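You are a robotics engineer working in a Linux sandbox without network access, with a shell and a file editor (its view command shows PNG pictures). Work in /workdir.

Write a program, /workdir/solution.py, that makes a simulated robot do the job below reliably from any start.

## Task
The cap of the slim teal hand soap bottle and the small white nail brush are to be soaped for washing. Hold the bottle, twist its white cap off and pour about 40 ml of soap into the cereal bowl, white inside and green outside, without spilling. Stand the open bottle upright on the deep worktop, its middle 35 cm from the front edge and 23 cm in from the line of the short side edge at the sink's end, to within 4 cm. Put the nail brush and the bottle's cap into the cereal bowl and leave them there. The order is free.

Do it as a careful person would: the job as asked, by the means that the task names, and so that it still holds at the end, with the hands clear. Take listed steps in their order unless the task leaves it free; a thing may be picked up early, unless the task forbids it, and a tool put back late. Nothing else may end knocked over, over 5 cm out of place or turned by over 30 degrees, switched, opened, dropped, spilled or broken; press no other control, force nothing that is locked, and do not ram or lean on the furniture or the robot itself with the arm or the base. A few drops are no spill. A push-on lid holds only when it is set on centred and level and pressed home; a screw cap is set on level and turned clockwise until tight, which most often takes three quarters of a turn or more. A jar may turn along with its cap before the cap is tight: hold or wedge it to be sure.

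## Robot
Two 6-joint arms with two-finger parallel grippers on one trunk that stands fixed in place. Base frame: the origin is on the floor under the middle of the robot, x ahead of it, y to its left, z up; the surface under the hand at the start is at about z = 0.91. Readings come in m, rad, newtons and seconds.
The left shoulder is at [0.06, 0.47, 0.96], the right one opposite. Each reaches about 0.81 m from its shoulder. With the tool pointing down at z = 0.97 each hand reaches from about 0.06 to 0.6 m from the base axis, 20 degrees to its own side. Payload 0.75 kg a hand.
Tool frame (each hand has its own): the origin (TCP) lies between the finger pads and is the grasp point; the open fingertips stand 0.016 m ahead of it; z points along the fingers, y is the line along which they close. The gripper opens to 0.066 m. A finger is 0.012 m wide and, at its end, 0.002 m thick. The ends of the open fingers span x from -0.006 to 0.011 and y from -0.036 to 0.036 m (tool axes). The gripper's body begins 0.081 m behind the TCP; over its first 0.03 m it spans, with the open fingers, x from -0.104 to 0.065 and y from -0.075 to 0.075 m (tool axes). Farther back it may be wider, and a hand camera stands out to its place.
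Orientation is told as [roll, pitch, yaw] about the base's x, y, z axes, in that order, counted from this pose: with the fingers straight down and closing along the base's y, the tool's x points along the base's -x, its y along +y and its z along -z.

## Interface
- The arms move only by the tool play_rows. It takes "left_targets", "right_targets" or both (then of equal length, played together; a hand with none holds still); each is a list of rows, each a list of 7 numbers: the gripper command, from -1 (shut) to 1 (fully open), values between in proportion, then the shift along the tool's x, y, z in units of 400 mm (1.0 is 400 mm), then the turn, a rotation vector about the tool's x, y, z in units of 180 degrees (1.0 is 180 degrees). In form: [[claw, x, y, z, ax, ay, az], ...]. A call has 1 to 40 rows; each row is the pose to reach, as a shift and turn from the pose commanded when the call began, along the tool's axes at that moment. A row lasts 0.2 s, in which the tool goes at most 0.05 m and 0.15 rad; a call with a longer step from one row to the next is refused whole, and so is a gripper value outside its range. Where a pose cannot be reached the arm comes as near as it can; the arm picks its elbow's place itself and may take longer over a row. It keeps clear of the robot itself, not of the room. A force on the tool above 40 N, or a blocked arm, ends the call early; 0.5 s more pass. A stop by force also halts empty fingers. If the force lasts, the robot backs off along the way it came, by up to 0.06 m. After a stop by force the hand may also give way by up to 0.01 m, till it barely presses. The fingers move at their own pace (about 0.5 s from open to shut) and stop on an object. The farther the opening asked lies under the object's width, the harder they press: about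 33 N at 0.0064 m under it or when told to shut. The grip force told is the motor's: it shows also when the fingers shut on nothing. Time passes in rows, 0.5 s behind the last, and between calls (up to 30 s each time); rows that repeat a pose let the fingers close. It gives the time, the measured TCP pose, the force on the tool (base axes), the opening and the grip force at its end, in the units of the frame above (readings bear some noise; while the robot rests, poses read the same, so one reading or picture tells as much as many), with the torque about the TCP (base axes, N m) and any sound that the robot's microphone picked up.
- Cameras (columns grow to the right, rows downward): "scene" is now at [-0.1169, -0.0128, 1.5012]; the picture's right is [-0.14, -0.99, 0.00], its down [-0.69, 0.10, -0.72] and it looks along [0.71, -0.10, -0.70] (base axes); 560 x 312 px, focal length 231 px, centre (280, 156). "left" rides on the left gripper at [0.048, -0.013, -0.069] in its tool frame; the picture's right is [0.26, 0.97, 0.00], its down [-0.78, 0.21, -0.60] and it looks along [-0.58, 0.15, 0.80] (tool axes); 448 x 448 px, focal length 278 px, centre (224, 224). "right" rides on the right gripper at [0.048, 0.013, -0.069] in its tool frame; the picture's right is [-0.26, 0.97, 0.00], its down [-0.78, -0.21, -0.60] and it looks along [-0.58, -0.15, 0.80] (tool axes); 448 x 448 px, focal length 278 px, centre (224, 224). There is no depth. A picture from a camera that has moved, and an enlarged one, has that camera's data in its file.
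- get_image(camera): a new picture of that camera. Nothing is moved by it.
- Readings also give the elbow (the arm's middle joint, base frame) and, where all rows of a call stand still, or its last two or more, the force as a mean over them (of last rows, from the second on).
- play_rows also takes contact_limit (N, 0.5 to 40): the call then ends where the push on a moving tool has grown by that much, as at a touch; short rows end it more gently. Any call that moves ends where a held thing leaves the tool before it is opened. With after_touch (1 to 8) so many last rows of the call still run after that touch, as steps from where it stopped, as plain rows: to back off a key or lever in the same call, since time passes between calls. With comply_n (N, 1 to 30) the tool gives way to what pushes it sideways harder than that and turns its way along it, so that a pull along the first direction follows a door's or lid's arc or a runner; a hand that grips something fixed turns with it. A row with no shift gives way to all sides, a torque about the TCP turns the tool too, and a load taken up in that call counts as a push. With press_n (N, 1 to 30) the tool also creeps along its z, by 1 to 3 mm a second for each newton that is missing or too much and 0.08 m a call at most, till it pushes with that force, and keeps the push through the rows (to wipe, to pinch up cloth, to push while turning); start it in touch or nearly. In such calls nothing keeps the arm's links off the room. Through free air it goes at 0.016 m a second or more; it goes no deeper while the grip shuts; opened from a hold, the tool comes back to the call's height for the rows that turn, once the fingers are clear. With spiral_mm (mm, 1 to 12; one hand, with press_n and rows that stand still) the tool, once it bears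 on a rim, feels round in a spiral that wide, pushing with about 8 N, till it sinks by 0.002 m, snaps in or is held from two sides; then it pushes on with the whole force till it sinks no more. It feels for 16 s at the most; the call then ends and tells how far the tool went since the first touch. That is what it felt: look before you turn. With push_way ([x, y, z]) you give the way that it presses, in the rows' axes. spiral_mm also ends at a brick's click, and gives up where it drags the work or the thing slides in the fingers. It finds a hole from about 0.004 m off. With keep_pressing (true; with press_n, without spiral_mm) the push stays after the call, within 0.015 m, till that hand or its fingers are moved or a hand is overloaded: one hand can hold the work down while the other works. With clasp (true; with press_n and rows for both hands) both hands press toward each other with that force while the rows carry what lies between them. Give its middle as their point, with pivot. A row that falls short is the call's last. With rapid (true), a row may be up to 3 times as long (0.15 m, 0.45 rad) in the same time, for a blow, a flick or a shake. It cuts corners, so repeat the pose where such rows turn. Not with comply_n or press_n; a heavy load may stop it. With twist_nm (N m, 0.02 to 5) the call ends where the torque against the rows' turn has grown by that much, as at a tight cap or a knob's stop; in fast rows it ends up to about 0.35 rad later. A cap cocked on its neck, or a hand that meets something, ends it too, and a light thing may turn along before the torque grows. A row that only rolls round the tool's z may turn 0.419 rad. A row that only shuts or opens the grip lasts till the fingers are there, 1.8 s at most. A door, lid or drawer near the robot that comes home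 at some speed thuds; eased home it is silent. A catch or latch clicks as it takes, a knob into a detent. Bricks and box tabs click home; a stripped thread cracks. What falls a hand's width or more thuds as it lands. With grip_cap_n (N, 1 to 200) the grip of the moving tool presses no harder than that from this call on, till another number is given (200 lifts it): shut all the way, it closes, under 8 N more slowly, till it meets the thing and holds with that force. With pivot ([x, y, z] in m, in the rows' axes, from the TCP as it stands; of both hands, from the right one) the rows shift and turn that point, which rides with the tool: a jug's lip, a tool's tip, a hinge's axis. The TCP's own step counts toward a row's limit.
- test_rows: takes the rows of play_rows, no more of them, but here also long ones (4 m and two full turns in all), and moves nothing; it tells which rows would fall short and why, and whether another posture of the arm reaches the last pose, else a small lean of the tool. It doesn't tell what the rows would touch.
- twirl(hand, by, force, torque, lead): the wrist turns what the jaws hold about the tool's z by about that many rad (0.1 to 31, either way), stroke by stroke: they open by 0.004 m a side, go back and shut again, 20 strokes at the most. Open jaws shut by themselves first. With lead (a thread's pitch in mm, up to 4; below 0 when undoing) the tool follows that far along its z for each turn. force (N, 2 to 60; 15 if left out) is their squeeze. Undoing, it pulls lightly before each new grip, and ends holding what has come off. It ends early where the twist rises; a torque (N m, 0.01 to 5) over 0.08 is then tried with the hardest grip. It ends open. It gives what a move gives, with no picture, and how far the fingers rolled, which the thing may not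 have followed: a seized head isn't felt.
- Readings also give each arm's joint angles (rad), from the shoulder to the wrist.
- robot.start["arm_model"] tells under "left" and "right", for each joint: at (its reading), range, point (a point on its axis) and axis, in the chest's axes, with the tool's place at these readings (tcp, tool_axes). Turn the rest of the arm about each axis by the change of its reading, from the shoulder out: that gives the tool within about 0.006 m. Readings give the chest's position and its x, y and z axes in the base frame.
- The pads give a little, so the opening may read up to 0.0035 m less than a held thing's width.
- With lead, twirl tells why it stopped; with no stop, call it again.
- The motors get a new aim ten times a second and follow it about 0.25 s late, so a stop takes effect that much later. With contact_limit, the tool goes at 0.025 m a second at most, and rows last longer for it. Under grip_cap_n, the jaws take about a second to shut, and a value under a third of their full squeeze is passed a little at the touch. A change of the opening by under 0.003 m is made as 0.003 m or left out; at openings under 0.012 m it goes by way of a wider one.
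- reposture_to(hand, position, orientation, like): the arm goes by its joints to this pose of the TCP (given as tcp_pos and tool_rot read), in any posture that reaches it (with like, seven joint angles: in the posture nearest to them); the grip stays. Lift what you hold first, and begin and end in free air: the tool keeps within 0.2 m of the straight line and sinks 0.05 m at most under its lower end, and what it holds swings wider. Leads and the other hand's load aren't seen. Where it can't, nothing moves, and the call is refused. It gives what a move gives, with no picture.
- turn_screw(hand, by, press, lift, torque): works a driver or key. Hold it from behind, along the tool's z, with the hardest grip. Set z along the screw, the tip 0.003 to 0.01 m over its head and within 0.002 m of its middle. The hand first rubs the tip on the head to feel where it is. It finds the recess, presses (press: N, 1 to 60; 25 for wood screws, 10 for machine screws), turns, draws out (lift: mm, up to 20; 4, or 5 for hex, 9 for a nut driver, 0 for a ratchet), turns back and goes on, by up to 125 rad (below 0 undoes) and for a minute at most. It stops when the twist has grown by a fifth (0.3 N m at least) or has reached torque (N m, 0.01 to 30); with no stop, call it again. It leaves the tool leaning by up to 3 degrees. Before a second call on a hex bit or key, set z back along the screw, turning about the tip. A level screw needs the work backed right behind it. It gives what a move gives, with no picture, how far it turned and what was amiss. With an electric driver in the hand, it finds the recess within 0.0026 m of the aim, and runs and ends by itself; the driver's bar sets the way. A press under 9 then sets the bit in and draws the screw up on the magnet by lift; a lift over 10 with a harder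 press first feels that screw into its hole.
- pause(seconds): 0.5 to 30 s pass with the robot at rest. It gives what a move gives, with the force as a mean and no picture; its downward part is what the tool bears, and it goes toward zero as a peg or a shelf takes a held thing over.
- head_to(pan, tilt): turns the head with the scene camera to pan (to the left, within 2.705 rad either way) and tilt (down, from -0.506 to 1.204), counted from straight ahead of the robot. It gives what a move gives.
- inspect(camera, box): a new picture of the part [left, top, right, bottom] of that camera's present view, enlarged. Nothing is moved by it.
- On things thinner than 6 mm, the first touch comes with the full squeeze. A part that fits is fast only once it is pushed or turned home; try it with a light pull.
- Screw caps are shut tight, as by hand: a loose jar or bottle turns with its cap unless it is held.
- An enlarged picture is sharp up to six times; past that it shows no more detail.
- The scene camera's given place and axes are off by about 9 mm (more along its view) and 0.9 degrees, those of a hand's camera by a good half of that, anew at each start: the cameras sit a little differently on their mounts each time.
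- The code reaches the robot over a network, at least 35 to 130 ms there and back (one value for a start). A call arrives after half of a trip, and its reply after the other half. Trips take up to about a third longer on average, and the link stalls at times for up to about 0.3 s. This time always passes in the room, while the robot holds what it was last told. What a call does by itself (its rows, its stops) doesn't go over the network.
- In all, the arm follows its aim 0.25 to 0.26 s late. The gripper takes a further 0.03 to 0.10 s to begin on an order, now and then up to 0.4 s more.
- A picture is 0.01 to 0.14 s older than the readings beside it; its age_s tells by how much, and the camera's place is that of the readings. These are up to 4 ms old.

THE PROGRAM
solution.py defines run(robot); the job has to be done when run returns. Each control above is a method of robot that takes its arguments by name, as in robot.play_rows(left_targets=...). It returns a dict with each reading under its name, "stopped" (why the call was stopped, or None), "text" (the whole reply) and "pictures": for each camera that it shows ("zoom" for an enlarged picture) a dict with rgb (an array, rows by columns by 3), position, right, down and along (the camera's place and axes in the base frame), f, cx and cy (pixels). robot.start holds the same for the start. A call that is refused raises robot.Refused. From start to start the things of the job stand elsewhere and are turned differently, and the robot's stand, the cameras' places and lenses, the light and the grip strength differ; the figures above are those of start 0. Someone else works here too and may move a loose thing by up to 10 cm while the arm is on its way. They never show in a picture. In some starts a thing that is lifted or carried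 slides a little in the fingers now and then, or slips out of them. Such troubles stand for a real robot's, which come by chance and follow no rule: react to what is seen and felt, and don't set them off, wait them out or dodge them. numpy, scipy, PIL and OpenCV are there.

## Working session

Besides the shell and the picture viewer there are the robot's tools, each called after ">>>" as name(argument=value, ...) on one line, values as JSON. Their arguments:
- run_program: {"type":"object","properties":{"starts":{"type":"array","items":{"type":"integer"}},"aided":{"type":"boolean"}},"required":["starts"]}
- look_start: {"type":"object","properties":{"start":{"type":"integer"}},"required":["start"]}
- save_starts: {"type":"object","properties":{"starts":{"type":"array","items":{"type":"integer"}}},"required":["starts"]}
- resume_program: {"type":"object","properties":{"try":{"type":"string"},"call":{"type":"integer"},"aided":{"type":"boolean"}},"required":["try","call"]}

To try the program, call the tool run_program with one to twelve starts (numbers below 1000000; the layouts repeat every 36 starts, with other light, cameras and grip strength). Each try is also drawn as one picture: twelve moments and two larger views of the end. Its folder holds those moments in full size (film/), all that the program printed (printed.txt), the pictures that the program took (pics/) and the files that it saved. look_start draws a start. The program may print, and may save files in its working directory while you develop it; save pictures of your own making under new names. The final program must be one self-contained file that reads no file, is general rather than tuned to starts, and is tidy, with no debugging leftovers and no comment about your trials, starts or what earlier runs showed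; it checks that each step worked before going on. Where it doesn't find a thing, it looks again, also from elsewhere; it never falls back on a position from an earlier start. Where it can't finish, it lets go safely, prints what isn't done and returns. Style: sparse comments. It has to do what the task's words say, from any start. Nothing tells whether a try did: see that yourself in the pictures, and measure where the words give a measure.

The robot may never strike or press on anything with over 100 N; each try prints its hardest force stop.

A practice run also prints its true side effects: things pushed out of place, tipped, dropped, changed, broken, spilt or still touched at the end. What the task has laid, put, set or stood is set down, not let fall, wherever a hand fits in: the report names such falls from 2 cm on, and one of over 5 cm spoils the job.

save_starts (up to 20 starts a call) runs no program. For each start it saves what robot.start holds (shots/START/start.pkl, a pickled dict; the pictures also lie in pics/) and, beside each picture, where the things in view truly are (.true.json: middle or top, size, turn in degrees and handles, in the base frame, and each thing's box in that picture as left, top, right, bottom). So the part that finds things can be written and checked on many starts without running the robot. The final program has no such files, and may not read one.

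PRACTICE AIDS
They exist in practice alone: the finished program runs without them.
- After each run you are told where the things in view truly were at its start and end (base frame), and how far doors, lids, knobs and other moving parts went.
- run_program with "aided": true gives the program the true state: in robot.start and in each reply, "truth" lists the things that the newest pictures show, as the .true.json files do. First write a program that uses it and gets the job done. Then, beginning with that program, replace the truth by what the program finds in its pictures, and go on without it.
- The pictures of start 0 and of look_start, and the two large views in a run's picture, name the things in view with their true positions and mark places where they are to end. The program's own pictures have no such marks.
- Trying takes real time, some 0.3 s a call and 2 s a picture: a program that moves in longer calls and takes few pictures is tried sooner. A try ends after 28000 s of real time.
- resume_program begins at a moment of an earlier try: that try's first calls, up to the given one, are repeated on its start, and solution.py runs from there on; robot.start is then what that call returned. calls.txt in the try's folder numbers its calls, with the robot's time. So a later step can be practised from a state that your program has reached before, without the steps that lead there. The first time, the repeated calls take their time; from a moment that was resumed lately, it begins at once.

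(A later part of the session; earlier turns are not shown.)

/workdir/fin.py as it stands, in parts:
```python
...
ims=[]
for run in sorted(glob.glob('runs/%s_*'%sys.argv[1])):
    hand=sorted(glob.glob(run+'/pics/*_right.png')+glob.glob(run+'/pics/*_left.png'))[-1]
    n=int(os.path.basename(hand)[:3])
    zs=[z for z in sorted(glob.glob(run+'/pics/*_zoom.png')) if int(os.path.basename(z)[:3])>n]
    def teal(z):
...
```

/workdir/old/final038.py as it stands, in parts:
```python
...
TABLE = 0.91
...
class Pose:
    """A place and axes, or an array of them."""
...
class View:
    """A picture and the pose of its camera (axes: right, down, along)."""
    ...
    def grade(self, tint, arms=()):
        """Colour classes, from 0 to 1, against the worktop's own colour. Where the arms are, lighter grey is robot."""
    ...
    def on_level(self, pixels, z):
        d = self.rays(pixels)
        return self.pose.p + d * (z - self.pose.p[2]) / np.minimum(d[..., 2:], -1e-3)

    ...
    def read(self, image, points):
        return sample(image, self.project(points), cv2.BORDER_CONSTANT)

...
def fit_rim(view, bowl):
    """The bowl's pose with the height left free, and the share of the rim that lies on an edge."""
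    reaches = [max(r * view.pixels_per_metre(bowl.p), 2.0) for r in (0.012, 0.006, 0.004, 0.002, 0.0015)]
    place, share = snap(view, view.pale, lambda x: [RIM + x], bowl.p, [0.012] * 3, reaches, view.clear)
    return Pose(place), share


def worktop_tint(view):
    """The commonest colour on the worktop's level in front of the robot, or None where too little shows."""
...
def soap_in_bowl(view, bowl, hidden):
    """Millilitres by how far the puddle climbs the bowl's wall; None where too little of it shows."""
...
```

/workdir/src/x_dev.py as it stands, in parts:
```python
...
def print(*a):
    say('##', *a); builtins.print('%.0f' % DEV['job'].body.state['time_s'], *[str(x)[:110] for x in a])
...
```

View /workdir/v/a.png

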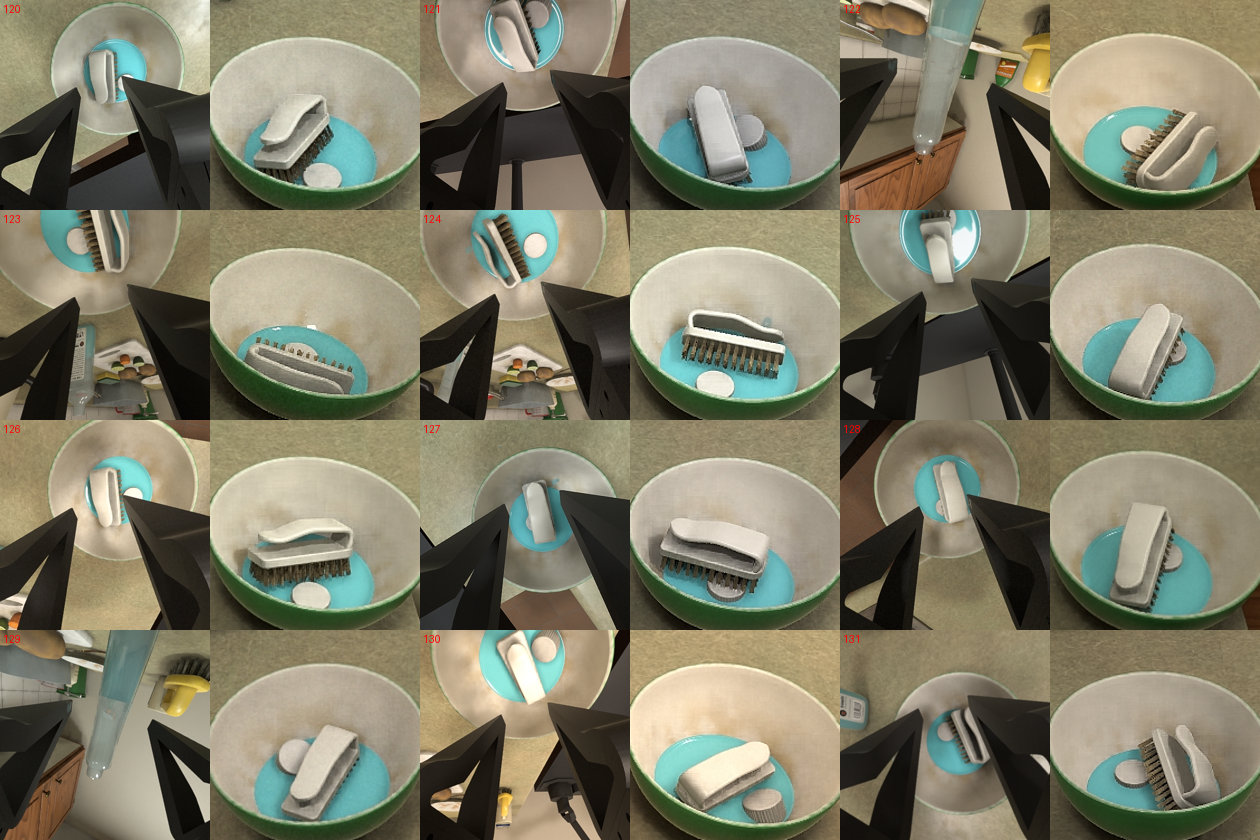

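```bash
cd /workdir; cat src/c_cam.py src/d_cal.py src/f_find.py; sed -n 150,175p runs/038_start120/calls.txt | cut -c1-160
```

```text
# ---------------------------------------------------------------- pictures

ENOUGH_SEEN = 0.55


def blur(image, sigma):
    return cv2.GaussianBlur(np.asarray(image, np.float32), (0, 0), sigma)


def sample(image, uv, border=cv2.BORDER_REPLICATE):
    uv = np.asarray(uv, np.float32)
    flat = uv.reshape(-1, 2)
    n = len(flat)
    block = np.resize(np.clip(flat, -9999, 9999), (n // 1024 + 1, 1024, 2))
    out = cv2.remap(image, block, None, cv2.INTER_LINEAR, borderMode=border)
    return out.reshape(-1, *image.shape[2:])[:n].reshape(uv.shape[:-1] + image.shape[2:])


def simplex_search(cost, start, steps, calls=400):
    start, steps = np.asarray(start, float), np.asarray(steps, float)
    corners = np.vstack([np.zeros(len(start)), np.eye(len(start))])
    fit = minimize(lambda x: cost(start + x * steps), corners[0], method="Nelder-Mead",
                   options={"initial_simplex": corners, "xatol": 0.02, "fatol": 1e9, "maxfev": calls})
    return start + fit.x * steps


class View:
    """A picture and the pose of its camera (axes: right, down, along)."""

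    def __init__(self, picture):
        self.rgb = np.asarray(picture["rgb"], np.float32)
        self.f = float(picture["f"])
        self.centre = np.array([picture["cx"], picture["cy"]], float) - 0.5
        U, _, Vt = np.linalg.svd(np.array([picture["right"], picture["down"], picture["along"]], float).T)
        self.pose = Pose(picture["position"], U @ Vt)
        self.size = np.array(self.rgb.shape[1::-1])

    def grade(self, tint, arms=()):
        """Colour classes, from 0 to 1, against the worktop's own colour. Where the arms are, lighter grey is robot."""
        c = np.log(blur(self.rgb, 0.7) + 4) - np.log(np.float32(tint) + 4)
        self.light, self.red, self.blue = c[..., 1], c[..., 0] - c[..., 1], c[..., 2] - c[..., 1]
        self.lit = ramp(self.light, -1.1, -0.7)
        self.pale = ramp(self.blue, 0.02, 0.15) * self.lit
        self.teal = ramp(-self.red, 0.09, 0.33) * self.pale
        self.cool = ramp(self.blue - self.red, 0.08, 0.5) * self.lit
        self.bare = ramp(np.abs(self.blue), 0.11, 0.05) * ramp(np.abs(self.red), 0.18, 0.1) * self.lit
        lightest = np.full(self.light.shape, -0.55, np.float32)
        for (margin, limit), (centre, radius) in product(((0.012, -0.2), (-0.006, 0.0)), arms):
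            middle = np.int32(np.clip(self.project(centre), -9999, 9999)).tolist()
            cv2.circle(lightest, middle, int(max(radius + margin, 0) * self.pixels_per_metre(centre)), limit, -1)
        dark = (self.light < -1.15) | (self.light < lightest) & (self.blue > 0.05) & (np.abs(self.red) < 0.2)
        blobs = ndimage.label(cv2.morphologyEx(np.uint8(dark), cv2.MORPH_OPEN, np.ones((5, 5))))[0]
        robot = np.isin(blobs, np.concatenate([blobs[0], blobs[-1], blobs[:, 0], blobs[:, -1]])) & (blobs > 0)
        self.clear = 1 - cv2.erode(cv2.dilate(np.float32(robot), np.ones((11, 11))), np.ones((7, 7)))
        self.hues = np.dstack([self.light / 0.6, self.red / 0.4, self.blue / 0.25])
        return self

    def project(self, points):
        c = (np.asarray(points, float) - self.pose.p) @ self.pose.R
        return self.centre + self.f * c[..., :2] / np.maximum(c[..., 2:], 1e-3)

    def rays(self, pixels):
        d = (np.asarray(pixels, float) - self.centre) / self.f
        return np.concatenate([d, np.ones_like(d[..., :1])], -1) @ self.pose.R.T

    def on_level(self, pixels, z):
        d = self.rays(pixels)
        return self.pose.p + d * (z - self.pose.p[2]) / np.minimum(d[..., 2:], -1e-3)

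    def shows(self, points, margin=0):
        uv = self.project(points)
        return np.all((uv >= margin) & (uv <= self.size - 1 - margin), -1)

    def pixels_per_metre(self, point):
        return self.f / max((point - self.pose.p) @ self.pose.R[:, 2], 0.02)

    def read(self, image, points):
        return sample(image, self.project(points), cv2.BORDER_CONSTANT)

    def filled(self, image, gap):
        """The image with its gaps closed, up to that width on the worktop."""
        size = int(gap * self.pixels_per_metre(self.on_level(self.size / 2, TABLE))) | 1
        return cv2.morphologyEx(image, cv2.MORPH_CLOSE, cv2.getStructuringElement(cv2.MORPH_ELLIPSE, (size, size)))

    def mask(self, parts):
        """The pixels that convex parts cover."""
        out = np.zeros(self.rgb.shape[:2], np.uint8)
        for part in parts:
            hull = cv2.convexHull(np.float32(np.clip(self.project(part), -2000, 2000)))
            cv2.fillConvexPoly(out, np.int32(hull * 16), 255, cv2.LINE_8, 4)
        return out

    def outline(self, parts, spacing):
        """Points on the silhouette of convex parts, as weights of their corners, and outward normals."""
        corners = np.vstack(parts)
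        uv = self.project(corners)
        rows, normals, first = [], [], 0
        for part in parts:
            loop = first + cv2.convexHull(np.float32(uv[first:first + len(part)]), returnPoints=False).ravel()
            weights, normal = spread(uv, np.append(loop, loop[0]), spacing)
            rows.append(weights)
            normals.append(normal)
            first += len(part)
        rows, normals = np.vstack(rows), np.vstack(normals)
        outer = sample(self.mask(parts), rows @ uv + 2.5 * normals) < 128
        return rows[outer], normals[outer]


def spread(uv, chain, spacing):
    step = np.diff(uv[chain], axis=0)
    length = np.linalg.norm(step, axis=1) + 1e-9
    run = np.append(0, np.cumsum(length))
    n = int(np.clip(run[-1] / spacing, 6, 200))
    at = (np.arange(n) + 0.5) * run[-1] / n
    k = np.searchsorted(run, at) - 1
    share = (at - run[k]) / length[k]
    weights = np.zeros((n, len(uv)))
    weights[np.arange(n), chain[k]] += 1 - share
    weights[np.arange(n), chain[k + 1]] += share
    return weights, np.stack([step[k, 1], -step[k, 0]], 1) / length[k, None]


def snap(view, evidence, model, start, slack, reaches, clear=None, outline=None):
    """Fits model(x), a list of convex parts, to where the evidence falls off or, if it has channels, changes.

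    Returns x and the share of the outline, as far as it is in the clear, that lies on such an edge.
    """
    start, slack = np.asarray(start, float), np.asarray(slack, float)
    x, share = start.copy(), 0.0
    for reach in reaches:
        parts = model(x)
        weights, normal = (outline or view.outline)(parts, 3.0)
        uv = weights @ view.project(np.vstack(parts))
        seen = np.all((uv > 2) & (uv < view.size - 3), 1)
        if clear is not None:
            seen &= np.minimum(sample(clear, uv + 2 * normal), sample(clear, uv - 2 * normal)) > 0.5
        if seen.sum() < 6:
            return x, 0.0
        weights, normal, uv = weights[seen], normal[seen], uv[seen]
        t = np.arange(-reach - 1.5, reach + 1.6, 0.5)
        profile = sample(evidence, uv[:, None] + t[:, None] * normal[:, None])
        fall, t = profile[:, :-6] - profile[:, 6:], t[3:-3]
        if fall.ndim == 3:
            fall = 0.6 * np.tanh(np.linalg.norm(fall, axis=2) / 0.6)
        best = np.argmax(fall * (1 - 0.4 * (t / reach) ** 2), 1)
        peak = np.maximum(fall[np.arange(len(best)), best], 0)
        near = np.maximum(fall - 0.6 * peak[:, None], 0) * (np.abs(t - t[best][:, None]) <= 2) + 1e-9
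        b, strength = (near * t).sum(1) / near.sum(1), ramp(peak, 0.08, 0.35)
        A = np.stack([((weights @ view.project(np.vstack(model(x + d))) - uv) * normal).sum(1) * 100
                      for d in np.diag(slack * 0.01)], 1)
        step = np.zeros(len(x))
        for width in (reach, reach / 2, reach / 3, reach / 3):
            w = 0.3 * strength / (1 + ((b - A @ step) / max(width, 0.8)) ** 2) ** 2
            step = np.linalg.solve(A.T @ (A * w[:, None]) + np.eye(len(x)), A.T @ (w * b) - (x - start) / slack)
        x = x + step * slack
        share = float(np.sum(strength * (np.abs(b - A @ step) < 1.5)) / max(seen.sum(), ENOUGH_SEEN * len(seen)))
    return x, share


def room_rotation(views, reach):
    """The turn, in base axes, that makes the straight lines in the views plumb, level and square."""
    normals, middles, lengths = [], [], []
    for view in views:
        grey = np.log(blur(view.rgb.mean(2), 0.6) + 12)
        grey = np.clip(128 + 220 * (grey - blur(grey, 12)), 0, 255).astype(np.uint8)
        found = cv2.createLineSegmentDetector().detect(cv2.resize(grey, None, fx=2, fy=2,
                                                                  interpolation=cv2.INTER_CUBIC))[0]
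        if found is None:
            continue
        ends = (found.reshape(-1, 2, 2) - 0.5) / 2
        length = np.linalg.norm(ends[:, 0] - ends[:, 1], axis=1)
        rays = view.rays(ends[length > 12])
        normals.append(np.cross(rays[:, 0], rays[:, 1]))
        middles.append(rays.sum(1))
        lengths.append(length[length > 12])
    if not normals:
        return None
    n, m, length = np.vstack(normals), np.vstack(middles), np.concatenate(lengths)
    n /= np.linalg.norm(n, axis=1)[:, None]
    m /= np.linalg.norm(m, axis=1)[:, None]
    noise = 0.0015 + 0.25 / length ** 1.1

    def misfit(w):
        R = turn_vector(w)
        slant = (n @ R.T) / np.sqrt(1.02 - (m @ R.T) ** 2)
        return np.abs(slant).min(1)

    def cost(w, slack):
        return -np.sum(np.sqrt(length) / (1 + (misfit(w) / (noise + slack)) ** 2))

    steps = np.linspace(-reach, reach, 7)
    starts = sorted(([a, b, c] for a in steps for b in steps for c in steps), key=lambda w: cost(w, reach / 6))
    fits = []
    for w in starts[:4]:
        for slack in (reach / 10, 0.0):
            w = simplex_search(lambda x: cost(x, slack), w, [reach / 10] * 3)
        fits.append(w)
    w = min(fits, key=lambda x: cost(x, 0.0))
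    if np.sum(misfit(w) < noise) < 15 or np.abs(w).max() > 1.3 * reach:
        return None
    return turn_vector(w)


FINGER_EDGE = np.array([[-0.0087, 0.0346, -0.006], [-0.0015, 0.0327, 0.016], [0.0083, 0.0327, 0.016],
                        [0.0083, 0.0342, 0.016], [0.0122, 0.0459, -0.006]])


def fit_mount(views, tool):
    """How far a hand's camera sits from its told place, in its own axes, by the open fingers in its views."""
    greys = [blur(v.rgb.mean(2), 0.7) for v in views]
    dark = np.mean([ramp(g / np.percentile(g, 80), 0.7, 0.2) for g in greys], 0)
    view = views[0]
    edges = [tool.apply(FINGER_EDGE), tool.apply(FINGER_EDGE[::-1] * [1, -1, 1])]

    def model(x):
        return [(view.pose * Pose(x[:3], turn_vector(x[3:])).inv() * view.pose.inv()).apply(e) for e in edges]

    def outline(parts, spacing):
        pieces = [spread(view.project(np.vstack(parts)), np.arange(5) + k, spacing) for k in (0, 5)]
        return np.vstack([p[0] for p in pieces]), np.vstack([p[1] for p in pieces])

    x, share = snap(view, dark, model, np.zeros(6), [0.005] * 6, (40, 24, 12, 6, 3, 2), outline=outline)
    return x[:3] if share > 0.6 else np.zeros(3)


def fit_joint_zeros(hand, shots):
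    """Joint offsets and the camera's turn on its mount, by the room's lines in (joint readings, view) pairs."""
    shots = [(q, view.pose.R, room_rotation([view], 0.16)) for q, view in shots]

    def misfit(x):
        out = [x[:6] / [0.03, 0.01, 0.01, 0.04, 0.03, 0.06], x[6:] / 0.008]
        for q, camera, seen in shots:
            if seen is not None:
                error = tool_at(hand, q + x[:6]).R @ tool_at(hand, q).R.T
                out.append(rot_vector(error @ camera @ turn_vector(x[6:]) @ (seen @ camera).T) / 0.004)
        return np.concatenate(out)

    x = least_squares(misfit, np.zeros(9), loss="soft_l1").x
    return x[:6], turn_vector(x[6:])


# ---------------------------------------------------------------- finding

# The stretch of worktop, from its corner, that is searched and worked on.
WORK_DEPTH, WORK_WIDTH = 0.46, 0.58
UNSEEN = 0.3


def grid(low, high, step):
    """Points on the worktop's level that cover a rectangle, by rows of x and columns of y."""
    x, y = np.meshgrid(*[np.arange(low[k], high[k] + step / 2, step) for k in (0, 1)], indexing="ij")
    return np.stack([x, y, np.full_like(x, TABLE)], -1)


def best_fit(view, clear, thing, poses, shifts, step):
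    """A score and the pose, among these and their shifts, whose silhouette has evidence within and none around."""
    best, middle = (-1.0, poses[0]), poses[0].apply(thing.middle)
    if not view.shows(middle, -view.size[0] / 3):
        return best
    scale = view.pixels_per_metre(middle)
    layers = blur(np.dstack([(thing.evidence(view) - UNSEEN) * clear, clear]), max(0.4 * step * scale, 0.5))
    for pose in poses:
        parts = thing.parts_at(pose)
        weights, normal = view.outline(parts, 0.008 * scale)
        edge, outward = weights @ np.vstack(parts), normal @ view.pose.R[:, :2].T
        means = [view.read(layers, np.vstack([edge + gap * outward for gap in gaps]) + shifts[:, None]).mean(1)
                 for gaps in ((-0.004, -0.008), (0.005, 0.011))]
        inner, outer = [UNSEEN + mean[:, 0] / np.maximum(mean[:, 1], ENOUGH_SEEN) for mean in means]
        score = (inner - 1.5 * outer) * (0.85 + 0.15 * means[0][:, 1])
        k = np.argmax(score)
        if score[k] > best[0]:
            best = float(score[k]), pose.shifted(shifts[k])
    return best


def search(view, clear, thing, centre, reach, step, yaws):
    """The same for standing poses within reach of a place."""
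    shifts = grid([-reach] * 2, [reach] * 2, step).reshape(-1, 3) * [1, 1, 0]
    return best_fit(view, clear, thing, [standing(*centre[:2], yaw) for yaw in yaws], shifts, step)


def fit_held(view, clear, thing, tool):
    """The pose in the tool of a thing that may have slid between the fingers, and how sure the fit is."""
    def slid(hold, x):
        return Pose([x[0], 0.0, x[1]], turn(Y, x[2])) * hold

    along, out = choices(np.arange(-0.024, 0.061, 0.004), np.arange(-0.028, 0.029, 0.004))
    poses = [tool * slid(thing.hold, [0, 0, angle]) for angle in np.arange(-5, 6) * 0.07]
    score, pose = best_fit(view, clear, thing, poses, np.column_stack([along, 0 * along, out]) @ tool.R.T, 0.004)
    rough, scale = tool.inv() * pose, view.pixels_per_metre(tool.p)
    x, share = snap(view, thing.edges(view), lambda x: thing.parts_at(tool * slid(rough, x)), np.zeros(3),
                    [0.006, 0.006, 0.06], [max(r * scale, 2.0) for r in (0.005, 0.003, 0.002)], clear)
    return slid(rough, x), score * share


def fit_standing(view, thing, *guesses):
    """The standing pose whose outline lies best on the edges in the view, and the share of it that does."""
    scale = view.pixels_per_metre(guesses[0].p + thing.middle)
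    reaches = [max(r * scale, 2.0) for r in (0.006, 0.004, 0.002, 0.0015)]
    turns, slack = ((0.0, -0.25, 0.25), 0.2) if len(thing.yaws) > 1 else ((0.0,), 1e-4)
    edges = thing.edges(view)
    fits = [snap(view, edges, lambda x: thing.parts_at(standing(*x)), [*pose.p[:2], pose.yaw() + t, 0.0],
                 [0.01, 0.01, slack, 0.002], reaches, view.clear) for pose in guesses for t in turns]
    x, share = max(fits, key=lambda fit: fit[1])
    return standing(*x[:3]), share


def fit_rim(view, bowl):
    """The bowl's pose with the height left free, and the share of the rim that lies on an edge."""
    reaches = [max(r * view.pixels_per_metre(bowl.p), 2.0) for r in (0.012, 0.006, 0.004, 0.002, 0.0015)]
    place, share = snap(view, view.pale, lambda x: [RIM + x], bowl.p, [0.012] * 3, reaches, view.clear)
    return Pose(place), share


def worktop_tint(view):
    """The commonest colour on the worktop's level in front of the robot, or None where too little shows."""
    points = grid((0.3, -0.3), (0.65, 0.5), 0.01).reshape(-1, 3)
    colours = np.log(view.read(blur(view.rgb, 1.5), points) + 4)
    colours = colours[view.shows(points, 4) & (colours[:, 1] > np.log(45))]
    if len(colours) < 200:
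        return None
    traits = np.column_stack([colours[:, 1] / 0.25, (colours[:, ::2] - colours[:, 1:2]) / 0.05])
    near = cdist(traits[::8], traits) < 1
    return np.exp(np.median(colours[near[near.sum(1).argmax()]], 0)) - 4


def find_corner(view):
    """The worktop's front corner at the sink's end, where it stands out against the wooden fronts, or None."""
    step, rounded_edge = 0.002, 0.023
    points = grid((0.1, -0.7), (0.65, 0.6), step)
    bare, wood = view.read(view.bare, points), view.read(ramp(view.red, 0.15, 0.35), points)

    def strip(image, x0, x1, y0, y1):
        size = [int(round(d / step)) for d in (x1 - x0, y1 - y0)]
        return ndimage.shift(ndimage.uniform_filter(image, size, mode="constant"),
                             (-(x0 + x1) / 2 / step, -(y0 + y1) / 2 / step), order=1)

    contrast = bare - wood
    front = strip(contrast, 0, 0.016, 0.02, 0.3) - strip(contrast, -0.016, 0, 0.02, 0.3)
    side = strip(contrast, 0.02, 0.17, 0, 0.012) - strip(contrast, 0.02, 0.17, -0.012, 0)
    score = np.sqrt(np.maximum(front, 0) * np.maximum(side, 0)) * ramp(strip(bare, -0.01, 0.12, -0.1, -0.03), 0.6, 0.2)
    k = np.unravel_index(np.argmax(score), score.shape)
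    return points[k] + rounded_edge * X if score[k] > 0.6 else None


def soap_in_bowl(view, bowl, hidden):
    """Millilitres by how far the puddle climbs the bowl's wall; None where too little of it shows."""
    opening = cv2.erode(view.mask([bowl.apply(RIM)]), np.ones((5, 5))) > 0
    clear = np.float32(opening & ~hidden) * view.clear
    floor = bowl.apply(np.vstack([ring(r, r, 0.011, n=int(r * 2000)) for r in np.arange(1, 11) * 0.003]))
    floor = floor[view.read(clear, floor) > 0.9]
    if len(floor) < 50:
        return None
    soap = ramp(-view.red / max(np.percentile(view.read(-view.red, floor), 70), 0.45), 0.3, 0.7)
    covered = float(view.read(soap, floor).mean())
    if covered < 0.85:
        return 15.0 * covered
    ml = np.arange(13.5, 100)
    levels = zip(np.interp(ml, WALL_ML, WALL_RADIUS), np.interp(ml, WALL_ML, WALL_HEIGHT))
    wall = bowl.apply(np.vstack([ring(r, r, z, n=48) for r, z in levels]))
    seen = view.read(clear, wall).reshape(len(ml), -1).min(0) > 0.9
    climbed = view.read(soap, wall).reshape(len(ml), -1).sum(0)[seen]
    return 13.0 + float(np.median(climbed)) if len(climbed) > 5 else None


def lies_in_soap(view, bowl, thing):
    """Whether something of the thing's size breaks the puddle's surface near where it was let go."""
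    soap = (view.teal > 0.5) & (view.mask([bowl.apply(RIM)]) > 0)
    if not soap.any():
        return False
    puddle = cv2.fillConvexPoly(np.zeros_like(view.teal), cv2.convexHull(cv2.findNonZero(np.uint8(soap))), 1.0)
    middle, reach = thing.sunk_at.apply(thing.middle), thing.radius + 0.02
    points = grid(middle - reach, middle + reach, 0.002) + 0.02 * UP
    return view.read(puddle * view.clear * ~soap, points).sum() * 0.002 ** 2 > 0.4 * thing.footprint


class Eyes:
    """The three cameras, with their mounting errors taken out."""

    def __init__(self, body):
        self.body = body
        self.mount = {camera: Pose(np.zeros(3)) for camera in ("scene", *HANDS)}
        self.tint, self.whole = {}, None

    def raw(self, camera):
        return View(self.body.call("get_image", camera=camera)["pictures"][camera])

    def placed(self, camera, view):
        view.pose, view.close = view.pose * self.mount[camera], camera in HANDS
        if view.close:
            view.pose = self.body.arms[camera].error() * view.pose
        if self.tint.get(camera) is None:
            self.tint[camera] = worktop_tint(view)
        tints = [self.tint[c] for c in (camera, *self.tint) if self.tint[c] is not None]
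        if not tints:
            raise Trouble("the worktop isn't in view")
        arms = [arm_balls(hand, arm.joints(), arm.width()) for hand, arm in self.body.arms.items() if not view.close]
        return view.grade(tints[0], [ball for centres, radii in arms for ball in zip(centres[0], radii)])

    def look(self, camera):
        return self.placed(camera, self.raw(camera))

    def face(self, pan, tilt):
        """Turns the head and squares its camera with the room's lines."""
        self.body.call("head_to", pan=pan, tilt=tilt)
        view = self.raw("scene")
        fix = room_rotation([view], 0.04)
        if fix is not None:
            self.mount["scene"] = Pose(self.mount["scene"].p, view.pose.R.T @ fix @ view.pose.R)
        self.whole = self.placed("scene", view)
        return self.whole

    def shift_head(self, d):
        self.mount["scene"] = self.mount["scene"].shifted(self.mount["scene"].R @ self.whole.pose.R.T @ d)
        self.whole.pose = self.whole.pose.shifted(d)

    def zoom(self, point, width):
        """An enlarged picture from the head, about width metres across at the point."""
        size = self.whole.size
        half = size / 2 * np.clip(width * self.whole.pixels_per_metre(point) / size[0], 1 / 6, 0.99)
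        middle = np.clip(self.whole.project(point), half, size - half)
        reply = self.body.call("inspect", camera="scene", box=[*(middle - half).tolist(), *(middle + half).tolist()])
        return self.placed("scene", View(reply["pictures"]["zoom"]))


def fit_cap(view, seat, reach):
    """How far the cap's top is from where that pose puts it, and the share of its edge that shows."""
    disc = seat.apply(ring(CAP_RADIUS - 0.0004, CAP_RADIUS - 0.0004, CAP_HEIGHT))
    top = disc.mean(0)
    scale = view.pixels_per_metre(top)
    hues = blur(view.hues, 0.0004 * scale)
    steps = np.arange(-reach, reach + 1e-4, 0.001)
    across, down, depth = choices(steps, steps, (-0.4 * reach, 0.0, 0.4 * reach))
    shifts = np.column_stack([across, down]) @ view.pose.R[:, :2].T + depth[:, None] * unit(top - view.pose.p)
    core, inner, outer = [view.read(hues, top + size * (disc - top) + shifts[:, None]) for size in (0.4, 0.88, 1.12)]
    edge = np.tanh(np.linalg.norm(inner - outer, axis=2) / 0.3) - np.tanh(np.linalg.norm(inner - core, axis=2) / 0.3)
    whiteness = ramp(view.blue, 0.0, 0.1) * (1 - view.teal) * view.clear
    white = view.read(whiteness, top + 0.7 * (disc - top) + shifts[:, None])
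    score = edge.mean(1) + 0.5 * white.mean(1) - 4 * np.linalg.norm(shifts, axis=1)
    return snap(view, 1.5 * view.hues, lambda x: [disc + x], shifts[np.argmax(score)], [0.012] * 3,
                [max(r * scale, 2.0) for r in (0.002, 0.0012, 0.001)])
150 207.4 s play_rows
151 207.5 s inspect
152 210.4 s play_rows
153 210.5 s inspect
154 213.3 s play_rows
155 213.4 s inspect
156 216.3 s play_rows
157 216.6 s inspect
158 219.5 s play_rows
159 219.6 s inspect
160 222.5 s play_rows
161 222.6 s inspect
162 223.8 s play_rows
163 226.4 s pause
164 226.6 s inspect
165 230.6 s play_rows
166 232.8 s pause
167 232.9 s inspect
168 233.1 s inspect
169 236.0 s play_rows
170 237.3 s reposture_to
171 241.5 s play_rows
172 241.6 s inspect
173 243.1 s play_rows
174 243.9 s play_rows
175 244.7 s play_rows
```

```bash
cd /workdir; export OMP_NUM_THREADS=1; cat > ml.py <<'EOF'
"""ml from the last gauge picture of each run, and from the first clear look at the bowl afterwards."""
import sys,glob,json,os
from PIL import Image
exec(open('/workdir/old/final038.py').read())
def load(p):
    d=json.load(open(p[:-3]+'json')); d['rgb']=np.asarray(Image.open(p).convert('RGB')); return View(d)
ims=[]
for run in sorted(glob.glob('runs/%s_*'%sys.argv[1])):
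    calls=[l.split() for l in open(run+'/calls.txt') if l.split() and l.split()[0].isdigit()]
    tint=worktop_tint(load([p for p in sorted(glob.glob(run+'/pics/*_scene.png'))][-1]))
    nz=[]; k=0; last=None
    for i,c in enumerate(calls):
        if c[3]=='inspect':
            if calls[i-1][3]=='pause' and calls[i+1][3]=='play_rows' and calls[min(i+2,len(calls)-1)][3]=='pause': last=k
            k+=1
    zs=sorted(glob.glob(run+'/pics/*_zoom.png')); assert len(zs)==k,(len(zs),k)
    if last is None: print(run,'no gauge'); continue
    out=[]
    for z in zs[last-2:last+1]:
        v=load(z); v.close=False; v.grade(tint)
        c=v.on_level(v.size/2,TABLE+.04); P,s=fit_rim(v,fit_rim(v,Pose([c[0],c[1],TABLE]))[0])
        out.append('%s(%.1f)'%(soap_in_bowl(v,P,np.zeros(v.rgb.shape[:2],bool)),s))
    print(run[-3:],' '.join(o[:4]+o[o.index('('):] for o in out))
    ims.append(cv2.resize(np.uint8(v.rgb),(320,178)))
while len(ims)%4: ims.append(ims[0]*0)
Image.fromarray(np.vstack([np.hstack(ims[i:i+4]) for i in range(0,len(ims),4)])).save('v/a.png')
EOF
python3 ml.py 038
```

```text
120 37.9(1.0) 42.2(1.0) 43.6(1.0)
121 37.4(1.0) 41.3(0.9) 43.3(1.0)
122 39.1(0.8) 43.4(0.9) 45.1(0.8)
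123 26.8(0.9) 44.6(0.9) 41.2(1.0)
124 39.9(1.0) 44.8(1.0) 44.2(1.0)
125 40.2(1.0) 44.0(1.0) 44.0(1.0)
126 33.9(0.9) 50.3(0.9) 46.7(1.0)
127 33.0(1.0) 43.3(1.0) 44.5(1.0)
128 39.6(1.0) 44.0(1.0) 45.0(1.0)
129 29.4(0.8) 47.6(0.8) 43.0(0.8)
130 38.3(1.0) 41.4(1.0) 42.9(1.0)
131 36.0(1.0) 42.6(1.0) 43.5(1.0)
```

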